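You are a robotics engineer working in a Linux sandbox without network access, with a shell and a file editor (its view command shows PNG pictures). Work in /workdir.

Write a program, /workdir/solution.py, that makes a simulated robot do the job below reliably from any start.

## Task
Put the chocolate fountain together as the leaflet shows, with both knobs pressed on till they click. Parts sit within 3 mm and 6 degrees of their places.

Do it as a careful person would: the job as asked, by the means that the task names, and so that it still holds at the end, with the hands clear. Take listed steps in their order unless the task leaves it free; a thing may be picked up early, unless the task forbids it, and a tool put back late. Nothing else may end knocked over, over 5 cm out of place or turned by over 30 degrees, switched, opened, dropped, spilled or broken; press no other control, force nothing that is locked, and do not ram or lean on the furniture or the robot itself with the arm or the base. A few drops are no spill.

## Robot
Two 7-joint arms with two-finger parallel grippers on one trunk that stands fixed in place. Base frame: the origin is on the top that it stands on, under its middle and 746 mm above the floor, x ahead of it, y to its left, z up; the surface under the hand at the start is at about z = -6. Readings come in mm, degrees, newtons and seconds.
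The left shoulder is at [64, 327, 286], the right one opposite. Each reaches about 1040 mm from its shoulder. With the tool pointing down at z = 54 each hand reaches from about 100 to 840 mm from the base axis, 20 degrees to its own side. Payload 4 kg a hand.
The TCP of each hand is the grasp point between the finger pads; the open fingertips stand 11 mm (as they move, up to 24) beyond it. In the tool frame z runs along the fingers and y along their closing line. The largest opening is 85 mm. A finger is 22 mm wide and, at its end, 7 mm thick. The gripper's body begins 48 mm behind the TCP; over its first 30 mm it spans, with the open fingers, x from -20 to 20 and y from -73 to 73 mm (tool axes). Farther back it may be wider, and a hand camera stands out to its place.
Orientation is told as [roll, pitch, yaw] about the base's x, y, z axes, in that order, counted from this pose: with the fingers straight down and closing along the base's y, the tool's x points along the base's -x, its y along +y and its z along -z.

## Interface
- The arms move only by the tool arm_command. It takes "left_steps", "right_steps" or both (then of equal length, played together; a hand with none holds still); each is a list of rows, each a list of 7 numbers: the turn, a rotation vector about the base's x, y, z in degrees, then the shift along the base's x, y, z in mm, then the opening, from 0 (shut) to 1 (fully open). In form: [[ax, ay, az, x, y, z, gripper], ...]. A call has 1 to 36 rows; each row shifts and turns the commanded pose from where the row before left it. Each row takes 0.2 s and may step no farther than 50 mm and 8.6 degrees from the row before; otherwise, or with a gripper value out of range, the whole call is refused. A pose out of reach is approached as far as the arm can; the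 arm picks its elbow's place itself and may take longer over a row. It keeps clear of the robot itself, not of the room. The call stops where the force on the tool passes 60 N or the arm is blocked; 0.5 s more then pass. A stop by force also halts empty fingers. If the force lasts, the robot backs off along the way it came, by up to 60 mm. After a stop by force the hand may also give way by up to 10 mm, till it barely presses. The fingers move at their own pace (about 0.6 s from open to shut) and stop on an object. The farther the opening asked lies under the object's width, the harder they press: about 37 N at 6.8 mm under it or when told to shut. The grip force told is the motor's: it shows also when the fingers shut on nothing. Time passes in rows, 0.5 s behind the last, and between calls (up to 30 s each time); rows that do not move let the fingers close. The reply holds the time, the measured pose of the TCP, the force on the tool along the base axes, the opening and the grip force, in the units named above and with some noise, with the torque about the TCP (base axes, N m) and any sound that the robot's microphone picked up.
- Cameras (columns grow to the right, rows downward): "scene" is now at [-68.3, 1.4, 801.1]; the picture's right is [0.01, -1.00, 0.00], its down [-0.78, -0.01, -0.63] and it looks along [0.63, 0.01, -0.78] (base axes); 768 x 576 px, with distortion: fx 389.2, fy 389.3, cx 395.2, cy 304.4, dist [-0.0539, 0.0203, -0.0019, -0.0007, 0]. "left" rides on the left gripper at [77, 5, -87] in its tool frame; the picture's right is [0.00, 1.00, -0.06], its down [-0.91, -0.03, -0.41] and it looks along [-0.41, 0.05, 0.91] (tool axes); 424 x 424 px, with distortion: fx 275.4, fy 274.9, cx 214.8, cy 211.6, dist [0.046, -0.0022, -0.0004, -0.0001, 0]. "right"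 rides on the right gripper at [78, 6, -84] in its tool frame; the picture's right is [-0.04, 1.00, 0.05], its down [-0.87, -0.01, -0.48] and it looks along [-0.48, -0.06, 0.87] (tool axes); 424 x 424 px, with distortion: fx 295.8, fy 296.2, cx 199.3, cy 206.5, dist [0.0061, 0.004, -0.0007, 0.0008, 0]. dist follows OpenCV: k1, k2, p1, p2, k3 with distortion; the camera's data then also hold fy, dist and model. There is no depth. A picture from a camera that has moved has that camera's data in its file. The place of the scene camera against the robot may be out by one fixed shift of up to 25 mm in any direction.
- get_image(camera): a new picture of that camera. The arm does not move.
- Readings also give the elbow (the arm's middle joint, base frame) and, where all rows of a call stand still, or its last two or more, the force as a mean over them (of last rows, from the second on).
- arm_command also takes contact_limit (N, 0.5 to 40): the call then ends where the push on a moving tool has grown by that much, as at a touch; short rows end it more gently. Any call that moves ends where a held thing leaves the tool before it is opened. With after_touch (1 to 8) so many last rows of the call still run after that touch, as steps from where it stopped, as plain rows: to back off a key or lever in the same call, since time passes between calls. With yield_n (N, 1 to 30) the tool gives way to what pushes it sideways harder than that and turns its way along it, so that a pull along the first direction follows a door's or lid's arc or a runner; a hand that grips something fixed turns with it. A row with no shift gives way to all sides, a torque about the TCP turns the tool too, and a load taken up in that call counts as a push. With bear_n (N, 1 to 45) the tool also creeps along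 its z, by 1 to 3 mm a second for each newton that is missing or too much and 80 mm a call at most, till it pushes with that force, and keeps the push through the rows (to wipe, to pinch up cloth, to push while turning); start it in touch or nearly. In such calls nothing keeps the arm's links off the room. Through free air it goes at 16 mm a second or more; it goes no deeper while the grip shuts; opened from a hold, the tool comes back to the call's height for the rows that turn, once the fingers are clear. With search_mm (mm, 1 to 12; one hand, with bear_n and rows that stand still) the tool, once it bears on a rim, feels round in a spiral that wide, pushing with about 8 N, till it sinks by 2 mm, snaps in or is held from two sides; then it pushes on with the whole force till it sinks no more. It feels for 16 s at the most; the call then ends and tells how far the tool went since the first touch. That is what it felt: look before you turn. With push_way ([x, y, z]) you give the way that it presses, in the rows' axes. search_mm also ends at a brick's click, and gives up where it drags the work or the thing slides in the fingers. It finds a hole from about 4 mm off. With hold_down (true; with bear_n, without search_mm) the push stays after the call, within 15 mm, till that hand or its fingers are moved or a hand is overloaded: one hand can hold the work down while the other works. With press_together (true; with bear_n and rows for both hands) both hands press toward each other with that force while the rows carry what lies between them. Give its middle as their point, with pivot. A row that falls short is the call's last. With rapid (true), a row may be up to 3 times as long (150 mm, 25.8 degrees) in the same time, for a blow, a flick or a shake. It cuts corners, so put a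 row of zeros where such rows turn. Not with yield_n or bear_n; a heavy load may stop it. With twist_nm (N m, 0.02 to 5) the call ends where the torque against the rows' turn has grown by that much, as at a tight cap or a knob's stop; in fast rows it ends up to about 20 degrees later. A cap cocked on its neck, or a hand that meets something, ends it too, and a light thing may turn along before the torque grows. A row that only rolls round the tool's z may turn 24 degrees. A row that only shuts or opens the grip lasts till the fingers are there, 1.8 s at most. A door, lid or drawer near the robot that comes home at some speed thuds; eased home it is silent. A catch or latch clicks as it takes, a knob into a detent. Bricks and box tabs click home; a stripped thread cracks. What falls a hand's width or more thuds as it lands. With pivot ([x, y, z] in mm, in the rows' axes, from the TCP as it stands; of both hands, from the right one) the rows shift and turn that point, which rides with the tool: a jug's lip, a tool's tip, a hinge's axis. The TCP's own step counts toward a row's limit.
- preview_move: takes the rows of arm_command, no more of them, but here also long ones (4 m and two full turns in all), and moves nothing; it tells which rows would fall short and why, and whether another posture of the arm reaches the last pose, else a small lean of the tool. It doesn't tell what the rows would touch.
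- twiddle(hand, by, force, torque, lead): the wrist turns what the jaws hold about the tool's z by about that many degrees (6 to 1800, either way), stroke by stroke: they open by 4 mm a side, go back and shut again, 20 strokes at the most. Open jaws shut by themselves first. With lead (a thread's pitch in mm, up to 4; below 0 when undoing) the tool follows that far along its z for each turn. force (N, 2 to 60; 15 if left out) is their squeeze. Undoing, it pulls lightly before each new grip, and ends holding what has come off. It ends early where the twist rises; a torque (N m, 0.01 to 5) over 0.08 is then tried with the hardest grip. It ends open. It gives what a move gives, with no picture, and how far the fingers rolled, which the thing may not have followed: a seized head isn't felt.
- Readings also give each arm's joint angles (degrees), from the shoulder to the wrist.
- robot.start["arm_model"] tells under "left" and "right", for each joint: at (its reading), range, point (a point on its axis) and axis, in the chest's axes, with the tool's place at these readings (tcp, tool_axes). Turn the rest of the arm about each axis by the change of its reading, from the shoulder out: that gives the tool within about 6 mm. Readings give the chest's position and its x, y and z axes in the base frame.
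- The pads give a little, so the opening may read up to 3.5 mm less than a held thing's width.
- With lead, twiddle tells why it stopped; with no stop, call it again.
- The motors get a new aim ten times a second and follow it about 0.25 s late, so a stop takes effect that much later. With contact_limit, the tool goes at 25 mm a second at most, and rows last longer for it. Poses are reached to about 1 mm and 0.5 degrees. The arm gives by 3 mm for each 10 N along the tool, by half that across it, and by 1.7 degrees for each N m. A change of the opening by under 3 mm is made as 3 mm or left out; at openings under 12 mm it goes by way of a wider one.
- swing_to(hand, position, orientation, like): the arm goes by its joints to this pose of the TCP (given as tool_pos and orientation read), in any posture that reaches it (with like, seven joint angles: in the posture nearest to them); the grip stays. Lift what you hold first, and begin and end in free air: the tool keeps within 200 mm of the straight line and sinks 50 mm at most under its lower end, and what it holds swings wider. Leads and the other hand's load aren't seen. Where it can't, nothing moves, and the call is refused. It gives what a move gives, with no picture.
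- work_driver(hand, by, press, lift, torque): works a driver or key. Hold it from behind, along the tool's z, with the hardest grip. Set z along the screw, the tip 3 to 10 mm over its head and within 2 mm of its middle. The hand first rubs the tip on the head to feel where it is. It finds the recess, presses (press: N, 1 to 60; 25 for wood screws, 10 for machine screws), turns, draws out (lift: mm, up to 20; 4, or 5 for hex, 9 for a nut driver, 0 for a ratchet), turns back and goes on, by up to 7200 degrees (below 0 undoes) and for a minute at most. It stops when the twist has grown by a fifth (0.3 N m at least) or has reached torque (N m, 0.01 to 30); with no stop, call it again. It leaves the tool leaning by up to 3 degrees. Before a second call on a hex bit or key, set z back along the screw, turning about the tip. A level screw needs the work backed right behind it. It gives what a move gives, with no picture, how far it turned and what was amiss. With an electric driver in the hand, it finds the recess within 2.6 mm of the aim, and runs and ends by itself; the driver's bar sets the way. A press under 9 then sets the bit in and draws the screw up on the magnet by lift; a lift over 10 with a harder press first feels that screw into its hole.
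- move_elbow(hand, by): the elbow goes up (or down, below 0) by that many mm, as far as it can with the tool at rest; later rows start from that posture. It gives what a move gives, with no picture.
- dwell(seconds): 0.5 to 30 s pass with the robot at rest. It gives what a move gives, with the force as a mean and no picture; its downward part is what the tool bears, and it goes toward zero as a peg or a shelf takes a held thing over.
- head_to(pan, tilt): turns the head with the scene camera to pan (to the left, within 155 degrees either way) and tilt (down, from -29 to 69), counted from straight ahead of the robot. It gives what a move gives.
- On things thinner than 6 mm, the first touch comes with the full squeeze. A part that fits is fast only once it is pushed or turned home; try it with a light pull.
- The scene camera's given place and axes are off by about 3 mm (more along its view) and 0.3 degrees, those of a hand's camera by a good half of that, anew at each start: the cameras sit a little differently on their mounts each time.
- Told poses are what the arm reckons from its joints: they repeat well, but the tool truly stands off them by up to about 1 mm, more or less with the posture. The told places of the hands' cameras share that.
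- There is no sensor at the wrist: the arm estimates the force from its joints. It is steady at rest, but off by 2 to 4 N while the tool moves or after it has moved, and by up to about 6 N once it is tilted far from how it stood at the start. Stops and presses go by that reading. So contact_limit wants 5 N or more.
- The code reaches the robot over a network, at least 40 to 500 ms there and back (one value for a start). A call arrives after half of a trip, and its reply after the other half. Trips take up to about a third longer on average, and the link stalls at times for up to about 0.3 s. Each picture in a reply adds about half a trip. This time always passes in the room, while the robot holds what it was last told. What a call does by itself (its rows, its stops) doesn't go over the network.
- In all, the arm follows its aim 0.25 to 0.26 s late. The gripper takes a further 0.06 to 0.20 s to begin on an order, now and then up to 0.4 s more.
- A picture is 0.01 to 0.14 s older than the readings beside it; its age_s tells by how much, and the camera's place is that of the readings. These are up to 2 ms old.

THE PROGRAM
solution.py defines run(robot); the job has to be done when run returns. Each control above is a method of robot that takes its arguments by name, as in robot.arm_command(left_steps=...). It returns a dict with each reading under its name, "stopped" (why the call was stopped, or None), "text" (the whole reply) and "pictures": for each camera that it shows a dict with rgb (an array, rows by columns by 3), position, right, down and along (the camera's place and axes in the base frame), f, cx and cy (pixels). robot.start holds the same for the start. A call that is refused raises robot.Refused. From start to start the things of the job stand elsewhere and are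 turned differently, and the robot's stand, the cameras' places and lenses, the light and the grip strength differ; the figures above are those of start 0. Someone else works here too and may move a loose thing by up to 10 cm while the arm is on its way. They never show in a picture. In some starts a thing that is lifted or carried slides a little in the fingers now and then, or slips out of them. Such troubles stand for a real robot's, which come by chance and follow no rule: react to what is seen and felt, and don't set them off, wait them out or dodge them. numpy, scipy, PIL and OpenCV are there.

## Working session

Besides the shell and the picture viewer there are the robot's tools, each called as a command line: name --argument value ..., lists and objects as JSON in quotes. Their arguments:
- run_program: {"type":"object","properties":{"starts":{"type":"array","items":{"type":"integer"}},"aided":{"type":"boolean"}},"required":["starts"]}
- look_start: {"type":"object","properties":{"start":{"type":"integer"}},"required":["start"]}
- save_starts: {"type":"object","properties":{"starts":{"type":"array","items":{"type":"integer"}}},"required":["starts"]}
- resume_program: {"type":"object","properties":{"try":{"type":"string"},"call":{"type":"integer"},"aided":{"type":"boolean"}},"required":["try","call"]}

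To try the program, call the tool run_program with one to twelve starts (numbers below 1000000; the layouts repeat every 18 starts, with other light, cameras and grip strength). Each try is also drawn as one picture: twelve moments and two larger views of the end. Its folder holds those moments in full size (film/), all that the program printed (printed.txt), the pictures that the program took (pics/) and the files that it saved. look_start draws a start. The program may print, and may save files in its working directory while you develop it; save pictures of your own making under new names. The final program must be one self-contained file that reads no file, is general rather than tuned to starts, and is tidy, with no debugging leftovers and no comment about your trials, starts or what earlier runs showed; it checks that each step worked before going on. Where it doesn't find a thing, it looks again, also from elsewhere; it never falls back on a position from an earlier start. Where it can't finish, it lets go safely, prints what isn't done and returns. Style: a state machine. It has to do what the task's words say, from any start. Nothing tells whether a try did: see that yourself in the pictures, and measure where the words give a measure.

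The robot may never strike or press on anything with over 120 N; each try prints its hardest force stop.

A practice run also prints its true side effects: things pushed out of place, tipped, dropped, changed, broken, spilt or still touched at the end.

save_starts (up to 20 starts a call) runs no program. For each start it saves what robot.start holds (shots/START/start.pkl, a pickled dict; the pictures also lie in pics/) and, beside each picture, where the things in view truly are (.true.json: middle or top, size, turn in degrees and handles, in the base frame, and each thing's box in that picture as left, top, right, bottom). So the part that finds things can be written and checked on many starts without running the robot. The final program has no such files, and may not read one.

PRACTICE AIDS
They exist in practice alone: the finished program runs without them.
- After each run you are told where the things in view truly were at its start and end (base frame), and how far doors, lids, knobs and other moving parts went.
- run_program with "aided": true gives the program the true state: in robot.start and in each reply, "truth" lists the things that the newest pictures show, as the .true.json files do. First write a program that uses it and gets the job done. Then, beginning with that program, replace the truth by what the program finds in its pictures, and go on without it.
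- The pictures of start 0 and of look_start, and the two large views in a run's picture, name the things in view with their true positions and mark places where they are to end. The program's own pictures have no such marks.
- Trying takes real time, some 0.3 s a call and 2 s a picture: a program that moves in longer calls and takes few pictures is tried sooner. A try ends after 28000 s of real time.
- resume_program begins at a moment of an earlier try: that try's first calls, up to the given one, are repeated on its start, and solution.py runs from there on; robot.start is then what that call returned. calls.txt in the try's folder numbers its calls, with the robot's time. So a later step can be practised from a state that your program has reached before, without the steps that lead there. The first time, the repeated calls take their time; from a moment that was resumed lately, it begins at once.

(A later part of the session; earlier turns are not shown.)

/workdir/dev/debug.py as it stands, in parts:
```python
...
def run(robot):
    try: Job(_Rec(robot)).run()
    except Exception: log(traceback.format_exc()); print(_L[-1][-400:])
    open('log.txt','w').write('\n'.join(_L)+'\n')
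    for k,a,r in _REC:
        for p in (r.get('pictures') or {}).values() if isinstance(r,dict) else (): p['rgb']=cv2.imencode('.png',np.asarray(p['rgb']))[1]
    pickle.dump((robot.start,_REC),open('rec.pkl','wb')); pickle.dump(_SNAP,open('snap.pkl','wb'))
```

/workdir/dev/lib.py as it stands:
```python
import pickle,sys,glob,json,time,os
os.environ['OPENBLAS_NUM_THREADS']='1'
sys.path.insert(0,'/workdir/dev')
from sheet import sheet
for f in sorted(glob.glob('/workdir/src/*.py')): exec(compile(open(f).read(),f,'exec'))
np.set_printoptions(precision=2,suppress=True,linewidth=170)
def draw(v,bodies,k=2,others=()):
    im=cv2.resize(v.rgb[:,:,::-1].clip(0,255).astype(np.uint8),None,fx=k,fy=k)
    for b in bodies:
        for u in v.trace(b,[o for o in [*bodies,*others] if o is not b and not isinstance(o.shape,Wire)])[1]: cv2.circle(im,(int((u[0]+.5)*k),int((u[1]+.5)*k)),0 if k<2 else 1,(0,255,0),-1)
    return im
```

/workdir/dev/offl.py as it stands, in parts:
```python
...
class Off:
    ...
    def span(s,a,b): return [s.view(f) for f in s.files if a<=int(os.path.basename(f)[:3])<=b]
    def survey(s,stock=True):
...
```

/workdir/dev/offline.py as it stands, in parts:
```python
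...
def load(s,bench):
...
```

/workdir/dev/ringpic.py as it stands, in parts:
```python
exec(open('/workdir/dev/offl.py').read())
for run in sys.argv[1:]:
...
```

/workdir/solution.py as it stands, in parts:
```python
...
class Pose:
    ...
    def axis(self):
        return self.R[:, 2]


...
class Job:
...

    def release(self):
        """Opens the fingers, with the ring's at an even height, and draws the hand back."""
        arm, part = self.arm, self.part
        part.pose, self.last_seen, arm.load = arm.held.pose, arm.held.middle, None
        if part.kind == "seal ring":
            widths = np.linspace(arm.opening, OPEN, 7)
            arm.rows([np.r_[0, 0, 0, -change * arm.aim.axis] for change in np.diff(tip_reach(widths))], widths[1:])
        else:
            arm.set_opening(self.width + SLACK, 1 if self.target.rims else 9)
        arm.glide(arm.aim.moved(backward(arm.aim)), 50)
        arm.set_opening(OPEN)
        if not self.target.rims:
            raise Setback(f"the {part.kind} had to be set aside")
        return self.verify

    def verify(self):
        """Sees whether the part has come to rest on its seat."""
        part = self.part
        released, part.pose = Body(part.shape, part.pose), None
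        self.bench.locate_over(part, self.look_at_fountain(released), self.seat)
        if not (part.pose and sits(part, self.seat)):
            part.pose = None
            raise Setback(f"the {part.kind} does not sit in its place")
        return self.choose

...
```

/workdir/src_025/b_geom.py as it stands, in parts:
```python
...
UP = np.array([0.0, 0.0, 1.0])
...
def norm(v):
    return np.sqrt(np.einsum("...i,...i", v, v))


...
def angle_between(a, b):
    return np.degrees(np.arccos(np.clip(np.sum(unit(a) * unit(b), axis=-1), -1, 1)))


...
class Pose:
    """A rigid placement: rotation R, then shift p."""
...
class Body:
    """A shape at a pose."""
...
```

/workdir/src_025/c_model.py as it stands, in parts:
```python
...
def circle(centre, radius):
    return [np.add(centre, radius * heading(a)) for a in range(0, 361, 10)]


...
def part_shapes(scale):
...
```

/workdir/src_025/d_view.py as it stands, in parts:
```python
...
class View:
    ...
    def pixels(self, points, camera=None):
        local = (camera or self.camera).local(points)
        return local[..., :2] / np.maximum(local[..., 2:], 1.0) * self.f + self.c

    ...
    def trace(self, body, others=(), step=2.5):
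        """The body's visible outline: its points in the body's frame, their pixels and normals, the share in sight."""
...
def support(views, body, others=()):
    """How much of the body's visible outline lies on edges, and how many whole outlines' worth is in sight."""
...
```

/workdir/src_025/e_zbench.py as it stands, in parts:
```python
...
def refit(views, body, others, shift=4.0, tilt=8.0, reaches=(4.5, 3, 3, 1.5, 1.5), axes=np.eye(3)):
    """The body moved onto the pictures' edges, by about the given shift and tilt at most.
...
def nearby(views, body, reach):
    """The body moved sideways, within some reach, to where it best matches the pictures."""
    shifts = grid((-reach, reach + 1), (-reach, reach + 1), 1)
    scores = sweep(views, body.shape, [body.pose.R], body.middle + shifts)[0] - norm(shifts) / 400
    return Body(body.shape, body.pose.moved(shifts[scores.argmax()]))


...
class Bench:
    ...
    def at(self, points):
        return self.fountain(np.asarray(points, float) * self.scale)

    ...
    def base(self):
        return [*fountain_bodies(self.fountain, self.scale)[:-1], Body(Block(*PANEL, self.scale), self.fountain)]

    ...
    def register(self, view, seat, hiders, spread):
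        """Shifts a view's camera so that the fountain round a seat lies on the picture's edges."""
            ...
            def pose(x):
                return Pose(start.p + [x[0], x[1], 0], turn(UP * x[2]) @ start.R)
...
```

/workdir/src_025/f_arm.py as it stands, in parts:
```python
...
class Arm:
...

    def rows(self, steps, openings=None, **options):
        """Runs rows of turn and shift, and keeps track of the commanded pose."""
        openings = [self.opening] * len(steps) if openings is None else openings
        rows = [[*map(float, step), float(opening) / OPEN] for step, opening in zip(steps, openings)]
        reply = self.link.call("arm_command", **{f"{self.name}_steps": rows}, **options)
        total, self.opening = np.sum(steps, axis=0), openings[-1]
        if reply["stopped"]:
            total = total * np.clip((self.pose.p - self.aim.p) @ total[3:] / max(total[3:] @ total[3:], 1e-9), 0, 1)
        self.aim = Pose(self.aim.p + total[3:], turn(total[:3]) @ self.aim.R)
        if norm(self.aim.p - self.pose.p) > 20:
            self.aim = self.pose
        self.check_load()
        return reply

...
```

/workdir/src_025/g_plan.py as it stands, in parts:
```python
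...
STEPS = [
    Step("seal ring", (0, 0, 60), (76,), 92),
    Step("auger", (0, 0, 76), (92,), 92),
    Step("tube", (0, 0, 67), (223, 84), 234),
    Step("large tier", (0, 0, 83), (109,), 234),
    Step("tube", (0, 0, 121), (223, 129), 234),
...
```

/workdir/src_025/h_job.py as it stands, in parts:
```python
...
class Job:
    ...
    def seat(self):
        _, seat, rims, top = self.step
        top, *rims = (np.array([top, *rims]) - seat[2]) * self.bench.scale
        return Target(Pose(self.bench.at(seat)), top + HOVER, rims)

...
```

```bash
cd /workdir && for r in 029_start85 030_start85 031_start85; do echo "=== $r"; python3 - <<E
s=open('/workdir/runs/$r/solution.py').read()
a=s.index('    def release'); print(s[a:s.index('    def verify')]); print(s[s.index("pickle.dump(_SNAP"):][:1500])
E
done; cat > dev/ring3.py <<'E'
import pickle,glob,numpy as np,sys
from scipy.spatial.transform import Rotation
for d in sorted(sum([glob.glob('/workdir/runs/'+a) for a in sys.argv[1:]],[])):
    st,R=pickle.load(open(d+'/rec.pkl','rb')); SS=pickle.load(open(d+'/snap.pkl','rb')); S=SS[max(SS)]; p,Rm=S['fountain']; s=S['scale']
    v=[i for i in SS if SS[i]['state']=='verify' and SS[i]['todo']==11]
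    if not v: continue
    i=max(v); r=[x[2] for x in R[:i] if isinstance(x[2],dict) and 'left_orientation' in x[2]][-1]; arm=SS[i]['arm']; T=Rotation.from_euler('xyz',r[arm+'_orientation'],degrees=True).as_matrix()@np.diag([-1,1,-1])
    Y=T[:,1]; X=np.cross(Y,[0,0,-1]); out=[]
    for n,(k,a,r) in enumerate(R):
        if isinstance(r,dict) and i-11<n<i-2:
            for t in r.get('truth') or []:
                if 'ring' in t['name']:
                    c=np.array(t['centre']); o=np.r_[c[:2]-p[:2],0]; q=np.array(r[arm+'_tool_pos'])-p
                    if c[2]-p[2]-63.25*s<5: out.append(f"[w{r[arm+'_gripper_width']-46*s:.1f} y{q@Y:.1f}]({o@X:.1f},{o@Y:.1f},{c[2]-p[2]-63.25*s:.0f})")
    print(d[14:],'tilt %.0f'%np.degrees(np.arccos(-T[2,2])),' '.join(out))
E
python3 dev/ring3.py '029*' '030*' '031*' '035*'
```

```text
=== 029_start85
    def release(self):
        """Opens the fingers and draws the hand back; the ring, which springs aside, is first nudged to the middle."""
        arm, part = self.arm, self.part
        log("release", self.height_over_target(), arm.reading("contact_force"))
        part.pose, self.last_seen, arm.load = arm.held.pose, arm.held.middle, None
        if part.kind == "seal ring":
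            for width, count in ((self.width + 11, 3), (self.width + 1, 3), (OPEN, 6)):
                arm.spread(width, count)
        else:
            arm.set_opening(self.width + SLACK, 1 if self.target.rims else 9)
        arm.glide(arm.aim.moved(backward(arm.aim)), 50)
        arm.set_opening(OPEN)
        if not self.target.rims:
            raise Setback(f"the {part.kind} had to be set aside")
        return self.verify


pickle.dump(_SNAP,open('snap.pkl','wb'))

_adv=Job.advance
def _a(self):
    _adv(self); self.todo=[]; return self.report
Job.advance=_a

=== 030_start85
    def release(self):
        """Opens the fingers and draws the hand back; the ring, which springs aside, is first nudged to the middle."""
        arm, part = self.arm, self.part
        log("release", self.height_over_target(), arm.reading("contact_force"))
        part.pose, self.last_seen, arm.load = arm.held.pose, arm.held.middle, None
        if part.kind == "seal ring":
            for width, count in ((self.width + 12, 4), (self.width + 2, 3), (OPEN, 9)):
                arm.spread(width, count)
        else:
            arm.set_opening(self.width + SLACK, 1 if self.target.rims else 9)
        arm.glide(arm.aim.moved(backward(arm.aim)), 50)
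        arm.set_opening(OPEN)
        if not self.target.rims:
            raise Setback(f"the {part.kind} had to be set aside")
        return self.verify


pickle.dump(_SNAP,open('snap.pkl','wb'))

_adv=Job.advance
def _a(self):
    _adv(self); self.todo=[]; return self.report
Job.advance=_a

=== 031_start85
    def release(self):
        """Opens the fingers and draws the hand back; the ring, which springs aside, is first nudged to the middle."""
        arm, part = self.arm, self.part
        log("release", self.height_over_target(), arm.reading("contact_force"))
        part.pose, self.last_seen, arm.load = arm.held.pose, arm.held.middle, None
        if part.kind == "seal ring":
            for width, count in ((OPEN, 6), (self.width + 2, 10), (OPEN, 6)):
                arm.spread(width, count)
        else:
            arm.set_opening(self.width + SLACK, 1 if self.target.rims else 9)
        arm.glide(arm.aim.moved(backward(arm.aim)), 50)
        arm.set_opening(OPEN)
        if not self.target.rims:
            raise Setback(f"the {part.kind} had to be set aside")
        return self.verify


pickle.dump(_SNAP,open('snap.pkl','wb'))

_adv=Job.advance
def _a(self):
    _adv(self); return self.report
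Job.advance=_a

029_start85 tilt 0 [w-3.6 y0.8](0.6,0.9,2) [w-3.6 y1.4](0.8,1.8,1) [w11.5 y1.2](0.9,-3.3,2) [w0.8 y0.5](0.2,-1.1,1) [w42.4 y1.1](0.9,2.8,1) [w42.4 y0.2](0.9,2.8,1) [w42.4 y0.3](0.9,2.8,1)
029_start87 tilt 0 [w-4.2 y0.1](-0.8,0.3,0) [w-4.2 y0.2](-0.1,1.0,0) [w11.2 y0.1](0.6,0.2,0) [w0.3 y-0.0](0.6,0.2,0) [w39.5 y0.1](-0.3,-1.9,0) [w39.5 y0.1](-0.3,-1.9,0) [w39.5 y0.1](-0.3,-1.9,0)
029_start88 tilt 0 [w-3.5 y1.2](0.7,0.8,1) [w-3.5 y0.9](0.7,-0.2,0) [w11.2 y0.8](-0.3,-0.2,0) [w0.4 y0.9](0.7,-0.2,0) [w42.4 y0.9](-0.3,1.8,0) [w42.4 y1.5](-0.3,1.8,0) [w42.4 y1.5](-0.3,1.8,0)
029_start90 tilt 20 [w-3.9 y0.7](-0.5,-0.3,-1) [w-3.9 y0.8](-0.5,-0.3,-1) [w11.2 y0.3](-0.6,2.9,-1) [w1.1 y0.2](-0.8,0.7,-1) [w40.3 y0.6](-0.5,-0.3,-1) [w40.3 y0.8](-0.5,-0.3,-1) [w40.3 y0.0](-0.5,-0.3,-1)
030_start85 tilt 0 [w-3.6 y1.2](1.7,1.8,2) [w-3.6 y1.4](1.7,1.8,2) [w11.9 y1.3](1.0,-2.2,1) [w1.8 y1.3](1.3,-0.2,1) [w42.4 y0.8](0.8,2.9,1) [w42.4 y0.8](0.8,2.9,1) [w42.4 y0.8](0.8,2.9,1)
030_start87 tilt 0 [w-3.3 y0.6](-0.6,1.5,0) [w-3.3 y0.6](-0.0,0.8,0) [w12.6 y0.6](-0.0,0.8,0) [w1.8 y0.6](-0.0,0.8,0) [w39.5 y0.3](0.1,2.2,0) [w39.5 y0.8](0.1,2.2,0) [w39.5 y0.8](0.1,2.2,0)
030_start88 tilt 0 [w-3.5 y0.7](-0.1,-0.2,1) [w-3.5 y0.6](-0.1,-0.2,0) [w11.5 y0.5](-0.1,-0.2,1) [w0.7 y1.0](-0.1,0.8,0) [w42.4 y0.8](-0.1,1.8,0) [w42.4 y0.7](-0.1,1.8,0) [w42.4 y0.7](-0.1,1.8,0)
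030_start90 tilt 20 [w-3.5 y0.8](0.2,-2.0,-1) [w-3.5 y1.1](-0.1,-1.1,-1) [w-3.5 y0.7](-0.7,-2.4,1) [w11.6 y0.8](-0.1,-1.1,-1) [w1.8 y1.0](-0.1,-1.1,-1) [w40.4 y1.1](-0.1,-1.1,-1) [w40.4 y0.6](-0.1,-1.1,-1) [w40.4 y0.4](-0.1,-1.1,-1)
030_start91 tilt 0 [w-4.2 y0.7](2.0,0.3,4) [w-3.9 y0.5](2.0,0.3,1) [w-3.9 y0.7](2.4,1.3,0) [w12.0 y0.2](0.7,-3.4,1) [w2.0 y0.1](1.0,-2.5,0) [w40.6 y-0.1](0.5,2.0,0) [w40.6 y0.4](0.5,2.0,0) [w40.6 y0.5](0.5,2.0,0)
030_start93 tilt 0 [w-3.4 y0.3](-0.4,-0.1,2) [w-3.2 y-0.2](-0.4,-0.1,1) [w11.8 y0.4](0.0,3.0,2) [w2.1 y-0.1](0.2,2.0,1) [w41.2 y0.4](-1.1,-2.3,1) [w41.2 y0.2](-1.1,-2.3,1) [w41.2 y0.1](-1.1,-2.3,1)
031_start85 tilt 0 [w-3.6 y0.7](1.4,0.8,1) [w-3.6 y0.9](1.4,0.8,0) [w42.4 y0.7](0.8,2.9,0) [w2.7 y0.8](0.8,2.9,0) [w42.4 y0.9](0.8,2.9,0) [w42.4 y0.6](0.8,2.9,0) [w42.4 y0.6](0.8,2.9,0)
031_start87 tilt 0 [w-4.2 y0.3](0.1,1.0,0) [w-4.2 y0.3](0.1,1.0,0) [w39.5 y0.5](-0.2,-1.8,0) [w2.7 y0.3](-0.2,-1.8,0) [w39.5 y0.0](0.2,2.4,0) [w39.5 y0.8](0.2,2.4,0) [w39.5 y0.7](0.2,2.4,0)
031_start91 tilt 0 [w-4.2 y0.3](2.0,0.2,0) [w-4.2 y0.3](2.0,0.2,0) [w40.6 y-0.3](0.0,-2.3,0) [w1.7 y-0.2](0.4,-1.4,0) [w40.6 y-0.4](0.4,-1.4,0) [w40.6 y-0.0](0.4,-1.4,0) [w40.6 y0.0](0.4,-1.4,0)
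031_start93 tilt nan [w-4.3 y-0.5](-1.2,0.0,1) [w-4.3 y-0.1](-0.2,0.2,1) [w41.2 y-0.0](-0.8,-2.0,1) [w2.5 y-0.1](-0.8,-2.0,1) [w41.2 y-0.1](-0.8,-2.0,1) [w41.2 y0.2](-0.8,-2.0,1) [w41.2 y0.1](-0.8,-2.0,1)
035_start100 tilt 10 [w-3.3 y0.1](0.2,-0.7,-1) [w-3.3 y0.4](0.2,-0.7,-1) [w-3.3 y0.4](0.2,-0.7,-1) [w-3.3 y0.2](0.2,-0.7,-1) [w-3.3 y0.2](0.2,-0.7,-1) [w40.8 y-0.0](0.2,-0.7,-1) [w40.8 y-0.2](0.2,-0.7,-1) [w40.8 y-0.1](0.2,-0.7,-1)
035_start102 tilt 20 [w-4.3 y1.1](1.9,1.0,1) [w-4.3 y1.3](1.9,1.0,1) [w41.8 y0.9](0.9,0.0,1) [w41.8 y0.4](0.9,0.0,1) [w41.8 y0.2](0.9,0.0,1)
035_start108 tilt 30 [w-4.5 y-0.6](0.4,0.2,-0) [w-4.5 y-0.5](0.4,0.2,-0) [w-4.5 y-0.4](0.4,0.2,-0) [w-4.0 y0.2](0.4,0.2,-0) [w-4.0 y0.2](0.4,0.2,-0) [w40.3 y-0.1](0.7,1.2,-0) [w40.3 y-0.1](0.7,1.2,-0) [w40.3 y-0.2](0.7,1.2,-0)
035_start110 tilt 40 [w-3.2 y0.6](-0.2,-1.5,1) [w-3.2 y0.5](-0.2,-1.5,1) [w-3.2 y0.7](-0.2,-1.5,1) [w-3.2 y0.7](-0.2,-1.5,1) [w40.0 y0.6](-0.4,-6.0,5) [w39.6 y0.4](0.4,1.6,1) [w39.6 y0.5](0.4,1.6,1)
035_start122 tilt 40 [w-4.0 y0.5](0.8,0.1,0) [w-3.7 y0.5](0.8,0.1,0) [w41.1 y0.1](0.2,-1.1,0) [w41.1 y1.0](0.2,-1.1,0) [w41.1 y1.4](0.2,-1.1,0)
035_start98 tilt 0 [w-3.8 y-0.9](0.3,-1.2,2) [w-3.8 y-0.7](0.3,-1.2,1) [w40.6 y0.3](-1.6,-1.9,1) [w41.0 y-0.2](-1.6,-1.9,1) [w41.0 y-0.2](-1.6,-1.9,1)
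035_start99 tilt 0 [w-4.0 y0.5](1.4,0.4,0) [w-4.0 y0.6](1.4,0.4,0) [w39.4 y0.7](0.7,-2.7,0) [w39.4 y0.6](1.2,-1.9,0) [w39.4 y0.7](1.2,-1.9,0)/workdir/dev/ring3.py:15: RuntimeWarning: invalid value encountered in arccos
  print(d[14:],'tilt %.0f'%np.degrees(np.arccos(-T[2,2])),' '.join(out))
```

```bash
cd /workdir && cat > dev/ringpic2.py <<'E'
exec(open('/workdir/dev/offl.py').read())
ims=[]
for spec in sys.argv[1:]:
    run,*nums=spec.split(':')
    o=Off(run); o.survey(False); b=o.job.bench; sh=part_shapes(b.scale); seat=Pose(b.at(STEPS[0].seat))
    for n in map(int,nums):
        V=o.span(n,n+1); ring=Body(sh['seal ring'],seat); tube=Body(sh['tube'],Pose(b.at(STEPS[2].seat))); aug=Body(sh['auger'],Pose(b.at(STEPS[1].seat)))
        for v in V: b.register(v,seat.p,[ring,tube,aug],(1.5,1.5,1))
        t=refit(V,nearby(V,tube,3),b.base()+[aug],(2,2,1),2,(3,1.5,1.5))
        r=refit(V,nearby(V,ring,4),b.base()+[t,aug],(2,2,.3),.3,(3,1.5,1.5))
        print(run,n,'ring',r.pose.p-seat.p,'%.1f'%norm((r.pose.p-seat.p)[:2]),'%.2f'%support(V,r,b.base()+[t,aug])[0],'tube',t.pose.p-tube.pose.p,'%.1f'%angle_between(t.pose.axis,UP),flush=True)
        for v in V:
            u=v.pixels(seat.p+5*UP).astype(int); k=5
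            im=cv2.resize(v.rgb[:,:,::-1].clip(0,255).astype(np.uint8),None,fx=k,fy=k,interpolation=cv2.INTER_CUBIC)
            for q in v.trace(r,[t,aug])[1]: cv2.circle(im,(int((q[0]+.5)*k),int((q[1]+.5)*k)),1,(0,255,0),-1)
            ims.append(im[(u[1]-42)*k:(u[1]+42)*k,(u[0]-42)*k:(u[0]+42)*k])
while len(ims)%4: ims.append(ims[0]*0)
cv2.imwrite('/tmp/r.png',np.vstack([np.hstack(ims[i:i+4]) for i in range(0,len(ims),4)]))
E
python3 dev/ringpic2.py 042_start141:182 038_start125:198 042_start144:191 038_start128:180 038_start124:177 038_start126:178
```

```text
042_start141 182 ring [3.28 0.22 0.03] 3.3 0.61 tube [-1.11 -0.35  0.1 ] 0.6
038_start125 198 ring [-3.52 -0.58  0.07] 3.6 0.59 tube [ 1.02  0.02 -0.4 ] 0.4
042_start144 191 ring [ 1.86 -1.15  0.01] 2.2 0.68 tube [-0.67 -0.43  0.63] 0.8
038_start128 180 ring [ 0.59 -2.26  0.09] 2.3 0.76 tube [-0.34  0.77  0.61] 0.4
038_start124 177 ring [2.39 0.21 0.21] 2.4 0.48 tube [ 1.24  1.13 -0.36] 0.5
038_start126 178 ring [-1.35  1.48 -0.04] 2.0 0.61 tube [ 0.33 -0.19  0.6 ] 0.6
```

View /tmp/r.png

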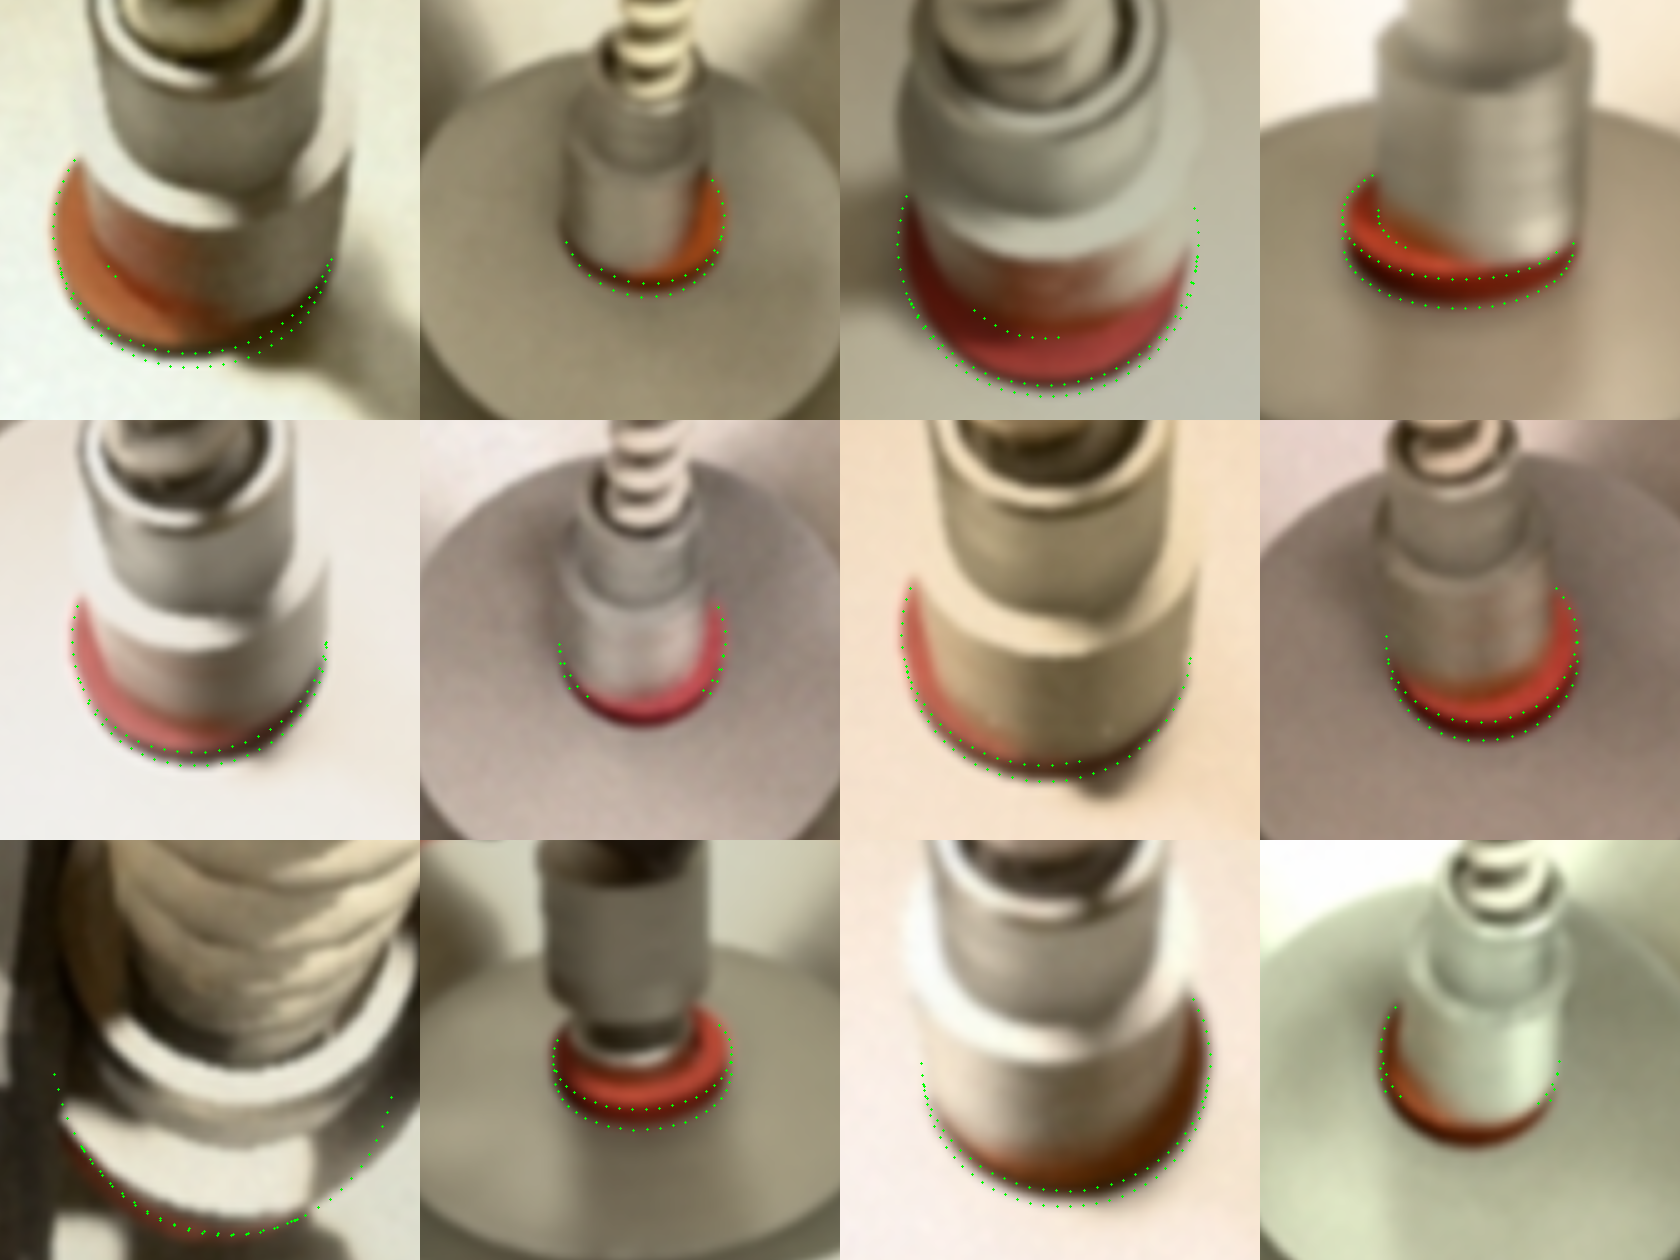

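```bash
cd /workdir && sed -n 56,88p runs/042_start141/calls.txt | tr '\n' ';'; echo; cat src/f_arm.py | sed -n 1,60p; grep -n "def " src/f_arm.py; python3 - <<'E'
s=open('/workdir/src/f_arm.py').read()
print(s[s.index('    def rows'):])
E
```

```text
56 162.0 s arm_command;57 164.6 s arm_command;58 165.9 s swing_to;59 167.9 s swing_to;60 168.9 s swing_to;61 172.5 s swing_to;62 175.3 s swing_to;63 178.2 s swing_to;64 181.1 s swing_to;65 181.2 s get_image;66 181.3 s get_image;67 182.4 s arm_command;68 184.0 s arm_command;69 184.1 s get_image;70 184.3 s get_image;71 185.4 s arm_command;72 186.6 s arm_command;73 187.8 s arm_command;74 188.6 s arm_command;75 190.2 s arm_command;76 191.0 s arm_command;77 192.4 s arm_command;78 193.4 s arm_command;79 195.3 s arm_command;80 197.5 s arm_command;81 198.5 s arm_command;82 198.6 s get_image;83 198.9 s get_image;84 202.5 s swing_to;85 205.5 s swing_to;86 208.4 s swing_to;87 211.3 s swing_to;88 219.1 s swing_to;
# -------------------------------------------------------------------- moving

class Setback(Exception):
    """A step did not work out; the job recovers and tries again."""


class Refusal(Setback):
    """The robot has refused a call."""


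TOLD_ZERO = np.diag([-1.0, 1.0, -1.0])
OPEN = 85.0
ROOMS = (28, 16)


def about(axis, degrees):
    """A stack of rotations about the y (1) or z (2) axis."""
    c, s = np.cos(np.radians(degrees)), np.sin(np.radians(degrees))
    i, j = (axis + 1) % 3, (axis + 2) % 3
    R = np.zeros(np.shape(degrees) + (3, 3))
    R[..., axis, axis], R[..., i, i], R[..., j, j], R[..., j, i], R[..., i, j] = 1, c, c, s, -s
    return R


class Link:
    """The connection to the robot, with its latest readings and the sounds heard."""

    def __init__(self, robot):
        self.robot, self.readings, self.sounds = robot, dict(robot.start), []

    def call(self, control, **arguments):
        try:
            reply = getattr(self.robot, control)(**arguments)
        except self.robot.Refused as refusal:
            raise Refusal(f"{control} was refused: {refusal}") from None
        self.readings.update(reply)
        self.sounds += re.findall("snap|click|pop", str(reply.get("heard")))
        return reply


class Arm:
    """One arm: its kinematics, the room it takes up, and its moves."""

    SWIVELS = np.array([0.0, -25, 25, -50, 50, -75, 75])
    EXITS = [(25, 0), (55, 0), (110, 0), (110, 70), (170, 0), (190, 110), (225, 0), (280, 60), (330, 170),
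             (0, -80), (90, -80)]
    SIDESTEPS = 5 * unit([UP, *(heading(azimuth) + rise * UP for azimuth in range(0, 360, 30) for rise in (0, 1))])
    HIGH_PLACES = [(400, 440, 420), (400, 440, 520), (560, 330, 420), (560, 180, 420), (520, 20, 420)]

    def __init__(self, link, name):
        self.link, self.name = link, name
        self.side = 1 if name == "left" else -1
        self.aim, self.opening = self.pose, OPEN
        self.load, self.least_width, self.loss = None, 0.0, None
        self.goal, self.shunned = self.joints, []
        self.read_model(link.readings["arm_model"][name])
        picture = link.readings["pictures"].get(name) or link.call("get_image", camera=name)["pictures"][name]
        self.camera = self.pose.inverse() @ camera_pose(picture)
        self.rest, = self.easy_postures([(400, 440, 390)], [15])
        self.waypoints = list(self.easy_postures(self.HIGH_PLACES, (15, -80, 80)))
16:def about(axis, degrees):
28:    def __init__(self, robot):
31:    def call(self, control, **arguments):
50:    def __init__(self, link, name):
62:    def read_model(self, model):
77:    def reading(self, what):
81:    def pose(self):
86:    def joints(self):
90:    def width(self):
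94:    def resting(self):
98:    def held(self):
101:    def forward(self, joints):
112:    def postures(self, pose):
140:    def link_balls(self, joints):
147:    def balls(self, joints):
157:    def hand_bodies(self, pose):
160:    def bodies(self, joints):
169:    def shifted(self, joints, shifts):
178:    def way_out(self, obstacles):
189:    def route(self, goal, obstacles, room):
194:        def free(first, second):
202:        def exits(end):
225:    def easy_postures(self, places, azimuths):
232:    def travel(self, goal, obstacles, rooms=ROOMS):
241:    def swing(self, start, end):
257:    def arrive(self, goal, stopped):
264:    def rows(self, steps, openings=None, **options):
278:    def glide(self, goal, speed=100.0, touch=None):
284:    def hold(self, count, **options):
288:    def set_opening(self, width, count=1):
292:    def check_load(self):
    def rows(self, steps, openings=None, **options):
        """Runs rows of turn and shift, and keeps track of the commanded pose."""
        openings = [self.opening] * len(steps) if openings is None else openings
        rows = [[*map(float, step), float(opening) / OPEN] for step, opening in zip(steps, openings)]
        reply = self.link.call("arm_command", **{f"{self.name}_steps": rows}, **options)
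        total, self.opening = np.sum(steps, axis=0), openings[-1]
        if reply["stopped"]:
            total = total * np.clip((self.pose.p - self.aim.p) @ total[3:] / max(total[3:] @ total[3:], 1e-9), 0, 1)
        self.aim = Pose(self.aim.p + total[3:], turn(total[:3]) @ self.aim.R)
        if norm(self.aim.p - self.pose.p) > 20:
            self.aim = self.pose
        self.check_load()
        return reply

    def glide(self, goal, speed=100.0, touch=None):
        """Goes straight to a pose; tells whether it got there without being stopped."""
        step = np.r_[rotvec_of(goal.R @ self.aim.R.T), goal.p - self.aim.p]
        count = int(np.clip(np.ceil(max(norm(step[:3]) / 4, norm(step[3:]) / (0.2 * speed))), 1, 36))
        return not self.rows([step / count] * count, **({"contact_limit": touch} if touch else {}))["stopped"]

    def hold(self, count, **options):
        """Runs rows that stand still; like every move, this checks that the load is still held."""
        self.rows([np.zeros(6)] * count, **options)

    def set_opening(self, width, count=1):
        widths = np.linspace(self.opening, np.clip(width, 0, OPEN), count + 1)[1:]
        self.rows([np.zeros(6)] * (count + 1), [*widths, widths[-1]])

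    def check_load(self):
        if self.load and self.width < self.least_width:
            self.load, self.loss = None, self.pose.p
            raise Setback(f"the part has left the {self.name} hand")
```

```bash
cd /workdir && cat > dev/rexp.py <<'E'
import numpy as np
from scipy.spatial.transform import Rotation
np.set_printoptions(precision=1,suppress=True,linewidth=200)
def tip(w): return np.sqrt(57.5**2-(w/2-5.5)**2)-33
class X:
    def __init__(s,robot,axis,scale,arm='left'):
        s.r=robot; s.rep=robot.start; s.axis=np.array(axis); s.s=scale; s.arm=arm; s.W=46*scale; s.w=s.W-4
        s.T=Rotation.from_euler('xyz',s.rep[arm+'_orientation'],degrees=True).as_matrix()@np.diag([-1,1,-1]); s.Y=s.T[:,1]; s.X=np.cross(s.Y,[0,0,-1]); s.show('start')
    def show(s,tag):
        r=s.rep; q=np.array(r[s.arm+'_tool_pos'])-s.axis; w=r[s.arm+'_gripper_width']; o=''
        for t in r.get('truth') or []:
            if 'ring' in t['name']:
                f=lambda c:np.array([(c-s.axis)@s.X,(c-s.axis)@s.Y,c[2]-s.axis[2]-60*s.s]); o=f"{f(np.array(t['centre']))} top {t['top_z']-s.axis[2]-60*s.s:.0f} "+''.join(str(f(np.array(c))[:2].round()) for c in t['corners'])
        print(tag,f"w{w-s.W:+.1f} tool {q@s.X:.1f},{q@s.Y:.1f} tipz {q[2]-60*s.s-tip(w):.1f}",o,r.get('stopped') or '')
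    def open(s,d,n=1,shift=(0,0,0),still=1):
        ws=np.linspace(s.w,min(85,s.W+d),n+1); s.w=ws[-1]; sh=(shift[0]*s.X+shift[1]*s.Y+[0,0,shift[2]])/n
        rows=[[0,0,0,*map(float,sh-c*s.T[:,2]),float(w/85)] for c,w in zip(np.diff(tip(ws)),ws[1:])]+[[0]*6+[float(s.w/85)]]*still
        s.rep=s.r.arm_command(**{s.arm+'_steps':rows}); s.show(f'open {d} {shift}')
    def pic(s):
        for c in('left','right'): s.r.get_image(camera=c)
E
cat dev/rexp.py > solution.py; cat >> solution.py <<'E'
def run(robot):
    x=X(robot,[559.83,-47.36,8.59],0.993); x.pic()
    for d in (0,4,9,15,22,30,39):
        x.open(d); x.pic()
E
```

```text
(no output)
```

resume_program --try "042_start141" --call 78 --aided true

```text
start 141: the program ran to its end; ended at 204 s after 23 calls; force stops 0; side effects: none; picture: runs/044_start141/film.png
truly, at the start (base frame, mm): seal ring middle [688.0, 214.0, 12.0]; auger middle [505.0, 228.0, 87.0], turned -25.0 degrees; tower tube middle [818.0, 275.0, 15.0], turned 90.0 degrees; large fountain tier middle [520.0, -251.0, 27.0], turned -106.0 degrees; tower tube middle [600.0, 216.0, 39.0], turned 6.0 degrees; medium fountain tier middle [663.0, -403.0, 27.0], turned 31.0 degrees; tower tube middle [612.0, 296.0, 39.0], turned 162.0 degrees; small fountain tier middle [686.0, -278.0, 27.0], turned -138.0 degrees; fountain crown middle [415.0, -282.0, 22.0], turned -127.0 degrees; heat knob middle [497.0, 349.0, 17.0], turned -162.0 degrees; motor knob middle [692.0, -133.0, 17.0], turned 1.0 degrees; chocolate fountain leaflet middle [319.0, 8.0, 120.0], turned 84.0 degrees; chocolate fountain base middle [564.0, -11.0, 54.0], turned 83.0 degrees; fountain work board middle [580.0, -40.0, 10.0], turned 83.0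 degrees
truly, at the end (base frame, mm): seal ring middle [562.0, -48.0, 72.0]; auger middle [505.0, 228.0, 87.0], turned -25.0 degrees; tower tube middle [818.0, 275.0, 15.0], turned 90.0 degrees; large fountain tier middle [520.0, -251.0, 27.0], turned -106.0 degrees; tower tube middle [600.0, 216.0, 39.0], turned 6.0 degrees; tower tube middle [612.0, 296.0, 39.0], turned 162.0 degrees; small fountain tier middle [686.0, -278.0, 27.0], turned -138.0 degrees; fountain crown middle [415.0, -282.0, 22.0], turned -127.0 degrees; heat knob middle [497.0, 349.0, 17.0], turned -162.0 degrees; motor knob middle [692.0, -133.0, 17.0], turned 1.0 degrees; chocolate fountain base middle [564.0, -11.0, 54.0], turned 83.0 degrees; fountain work board middle [580.0, -40.0, 10.0], turned 83.0 degrees; chocolate fountain leaflet middle [319.0, 8.0, 120.0], turned 84.0 degrees
start w-3.2 tool 0.1,-0.3 tipz 3.1 [0.3 0.1 3.8] top 7 [20. 11.][ 15. -16.][-17. -13.][-11.  17.] 
open 0 (0, 0, 0) w-0.2 tool -0.0,-0.3 tipz 2.8 [0.3 0.1 3.8] top 7 [21.  4.][  2. -23.][-21.  -1.][ 3. 22.] 
open 4 (0, 0, 0) w+3.9 tool -0.0,-0.3 tipz 3.0 [0.3 0.1 3.8] top 7 [ 18. -11.][ -5. -23.][-18.   7.][ 2. 24.] 
open 9 (0, 0, 0) w+8.7 tool 0.2,-0.2 tipz 2.6 [0.3 0.1 3.8] top 7 [ 18. -11.][  2. -27.][-18.   7.][ 2. 27.] 
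open 15 (0, 0, 0) w+15.3 tool 0.5,-0.1 tipz 2.5 [ 0.2 -5.   3.8] top 7 [20. -1.][  3. -31.][-20.  -5.][-6. 18.] 
open 22 (0, 0, 0) w+22.4 tool 0.8,0.2 tipz 2.7 [ 0.4 -6.   3.8] top 7 [18. -9.][  3. -34.][-19.   2.][ 1. 19.] 
open 30 (0, 0, 0) w+30.1 tool -0.5,0.3 tipz 1.9 [ 0.4 -6.   3.8] top 7 [15. 11.][  1. -35.][-14. -20.][-12.  14.] 
open 39 (0, 0, 0) w+39.4 tool -0.2,-0.3 tipz 2.3 [-1.   1.9  3.8] top 7 [21.  6.][  2. -21.][-22.   0.][-7. 22.]
```

```bash
cd /workdir; cat > dev/rcrop.py <<'E'
import sys,glob,json,cv2,numpy as np
run=sys.argv[1]; P=np.array(eval(sys.argv[2]),float); ims=[]
for f in sorted(glob.glob(f'/workdir/runs/{run}/pics/*.png')):
    if 'scene' in f or '/000_' in f: continue
    p=json.load(open(f[:-3]+'json')); d=P-p['position']; z=d@p['along']; u=p['cx']+p['f']*(d@p['right'])/z; v=p['cy']+p['f']*(d@p['down'])/z; r=58*p['f']/z; k=200/r
    ims.append(cv2.warpAffine(cv2.imread(f),np.array([[k,0,200-k*u],[0,k,150-k*v]]),(400,300),flags=cv2.INTER_CUBIC))
while len(ims)%4: ims.append(ims[0]*0)
cv2.imwrite('/tmp/r.png',np.vstack([np.hstack(ims[i:i+4]) for i in range(0,len(ims),4)]))
E
python3 dev/rcrop.py 044_start141 "[560,-47,72]"
```

```text
(no output)
```

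View /tmp/r.png

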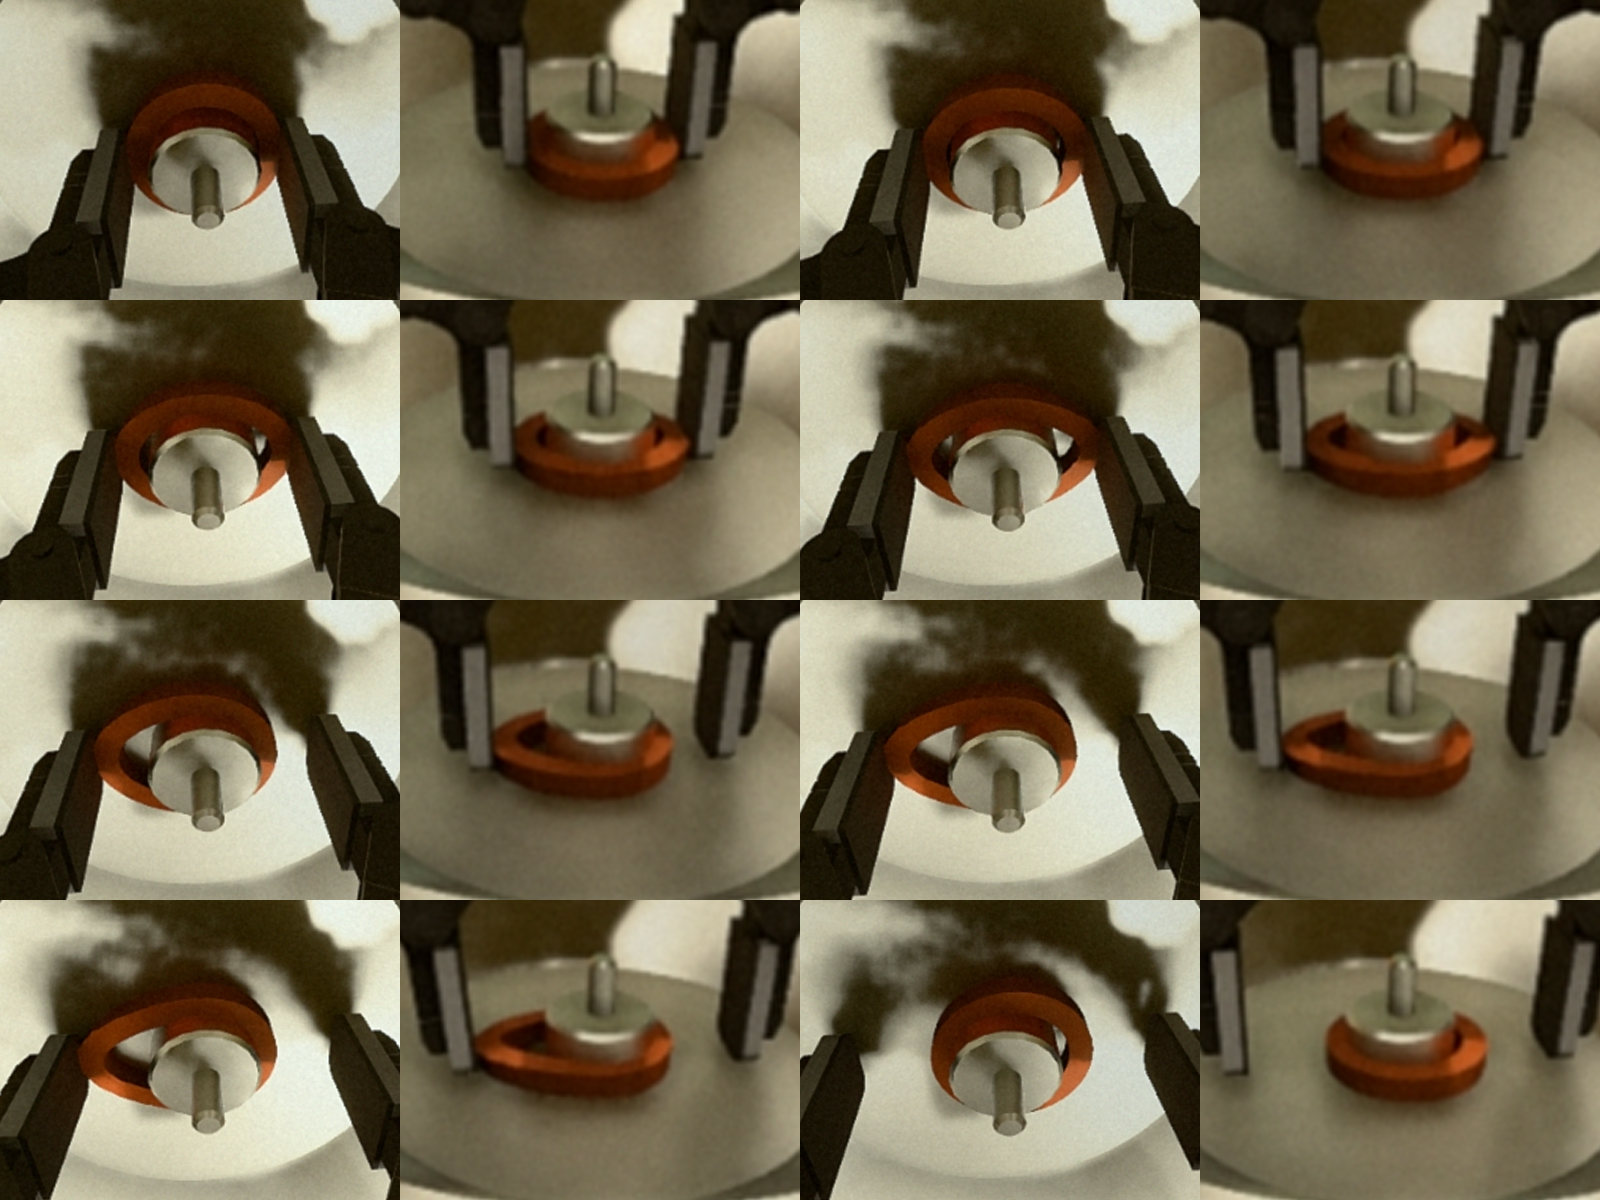

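```bash
cd /workdir && cat > dev/rx.sh <<'E'
cd /workdir; cat dev/rexp.py > solution.py; printf 'def run(robot):\n    x=X(robot,%s)\n    %s\n' "$1" "$2" >> solution.py
E
bash dev/rx.sh "[559.83,-47.36,8.59],0.993" "x.open(0); [x.open(0,4,(0,0,3)) for _ in range(4)]; x.pic(); x.open(20,4); x.pic()"
```

```text
(no output)
```

resume_program --try "042_start141" --call 78 --aided true

```text
start 141: the program ran to its end; ended at 204 s after 10 calls; force stops 0; side effects: fountain seal is still touched; picture: runs/045_start141/film.png
truly, at the start (base frame, mm): seal ring middle [688.0, 214.0, 12.0]; auger middle [505.0, 228.0, 87.0], turned -25.0 degrees; tower tube middle [818.0, 275.0, 15.0], turned 90.0 degrees; large fountain tier middle [520.0, -251.0, 27.0], turned -106.0 degrees; tower tube middle [600.0, 216.0, 39.0], turned 6.0 degrees; medium fountain tier middle [663.0, -403.0, 27.0], turned 31.0 degrees; tower tube middle [612.0, 296.0, 39.0], turned 162.0 degrees; small fountain tier middle [686.0, -278.0, 27.0], turned -138.0 degrees; fountain crown middle [415.0, -282.0, 22.0], turned -127.0 degrees; heat knob middle [497.0, 349.0, 17.0], turned -162.0 degrees; motor knob middle [692.0, -133.0, 17.0], turned 1.0 degrees; chocolate fountain leaflet middle [319.0, 8.0, 120.0], turned 84.0 degrees; chocolate fountain base middle [564.0, -11.0, 54.0], turned 83.0 degrees; fountain work board middle [580.0, -40.0, 10.0], turned 83.0 degrees
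truly, at the end (base frame, mm): seal ring middle [554.0, -48.0, 84.0]; auger middle [505.0, 228.0, 87.0], turned -25.0 degrees; tower tube middle [818.0, 275.0, 15.0], turned 90.0 degrees; large fountain tier middle [520.0, -251.0, 27.0], turned -106.0 degrees; tower tube middle [600.0, 216.0, 39.0], turned 6.0 degrees; tower tube middle [612.0, 296.0, 39.0], turned 162.0 degrees; small fountain tier middle [686.0, -278.0, 27.0], turned -138.0 degrees; fountain crown middle [415.0, -282.0, 22.0], turned -127.0 degrees; heat knob middle [497.0, 349.0, 17.0], turned -162.0 degrees; motor knob middle [692.0, -133.0, 17.0], turned 1.0 degrees; chocolate fountain base middle [564.0, -11.0, 54.0], turned 83.0 degrees; fountain work board middle [580.0, -40.0, 10.0], turned 83.0 degrees; chocolate fountain leaflet middle [319.0, 8.0, 120.0], turned 84.0 degrees
start w-3.2 tool 0.1,-0.3 tipz 3.1 [0.3 0.1 3.8] top 7 [20. 11.][ 15. -16.][-17. -13.][-11.  17.] 
open 0 (0, 0, 0) w-0.2 tool 0.2,-0.4 tipz 2.9 [0.3 0.1 3.8] top 7 [21.  4.][  2. -23.][-21.  -1.][ 3. 22.] 
open 0 (0, 0, 3) w-0.6 tool 0.2,-0.5 tipz 5.6 [ 1.5 -0.7  5.8] top 11 [ 19. -11.][ -5. -22.][-19.   7.][10. 20.] 
open 0 (0, 0, 3) w-0.6 tool 0.4,-0.4 tipz 8.8 [1.3 0.3 8.8] top 14 [ 19. -11.][ -5. -22.][-19.   7.][10. 20.] 
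open 0 (0, 0, 3) w-0.6 tool 0.1,-0.4 tipz 12.4 [ 1.5 -0.7 11.8] top 18 [ 19. -11.][ -5. -22.][-19.   7.][10. 20.] 
open 0 (0, 0, 3) w-0.6 tool 0.2,-0.4 tipz 14.9 [ 1.5 -0.7 14.8] top 20 [ 19. -11.][ -5. -22.][-19.   7.][10. 20.] 
open 20 (0, 0, 0) w+20.2 tool 0.2,0.3 tipz 14.8 [ 0.4 -6.  15.8] top 21 [15. 12.][  3. -33.][-14. -20.][-12.  14.]
```

```bash
cd /workdir; bash dev/rx.sh "[559.83,-47.36,8.59],0.993" "x.open(40,1,still=3)"
```

```text
(no output)
```

resume_program --try "042_start141" --call 78 --aided true

```text
start 141: the program ran to its end; ended at 195 s after 1 calls; force stops 0; side effects: none; picture: runs/046_start141/film.png
truly, at the start (base frame, mm): seal ring middle [688.0, 214.0, 12.0]; auger middle [505.0, 228.0, 87.0], turned -25.0 degrees; tower tube middle [818.0, 275.0, 15.0], turned 90.0 degrees; large fountain tier middle [520.0, -251.0, 27.0], turned -106.0 degrees; tower tube middle [600.0, 216.0, 39.0], turned 6.0 degrees; medium fountain tier middle [663.0, -403.0, 27.0], turned 31.0 degrees; tower tube middle [612.0, 296.0, 39.0], turned 162.0 degrees; small fountain tier middle [686.0, -278.0, 27.0], turned -138.0 degrees; fountain crown middle [415.0, -282.0, 22.0], turned -127.0 degrees; heat knob middle [497.0, 349.0, 17.0], turned -162.0 degrees; motor knob middle [692.0, -133.0, 17.0], turned 1.0 degrees; chocolate fountain leaflet middle [319.0, 8.0, 120.0], turned 84.0 degrees; chocolate fountain base middle [564.0, -11.0, 54.0], turned 83.0 degrees; fountain work board middle [580.0, -40.0, 10.0], turned 83.0 degrees
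truly, at the end (base frame, mm): seal ring middle [559.0, -48.0, 72.0]; auger middle [505.0, 228.0, 87.0], turned -25.0 degrees; tower tube middle [818.0, 275.0, 15.0], turned 90.0 degrees; large fountain tier middle [520.0, -251.0, 27.0], turned -106.0 degrees; tower tube middle [600.0, 216.0, 39.0], turned 6.0 degrees; tower tube middle [612.0, 296.0, 39.0], turned 162.0 degrees; small fountain tier middle [686.0, -278.0, 27.0], turned -138.0 degrees; fountain crown middle [415.0, -282.0, 22.0], turned -127.0 degrees; heat knob middle [497.0, 349.0, 17.0], turned -162.0 degrees; motor knob middle [692.0, -133.0, 17.0], turned 1.0 degrees; chocolate fountain base middle [564.0, -11.0, 54.0], turned 83.0 degrees; fountain work board middle [580.0, -40.0, 10.0], turned 83.0 degrees; chocolate fountain leaflet middle [319.0, 8.0, 120.0], turned 84.0 degrees
start w-3.2 tool 0.1,-0.3 tipz 3.1 [0.3 0.1 3.8] top 7 [20. 11.][ 15. -16.][-17. -13.][-11.  17.] 
open 40 (0, 0, 0) w+39.0 tool 0.6,-0.7 tipz 2.2 [-0.5 -1.   3.8] top 7 [21.  3.][  1. -23.][-22.  -1.][-5. 19.]
```

```bash
cd /workdir; bash dev/rx.sh "[559.83,-47.36,8.59],0.993" "x.open(2); x.open(2,4,(0,0,-3)); x.pic(); x.open(9,2); x.pic(); x.open(18,2); x.open(39,3)"
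```

```text
(no output)
```

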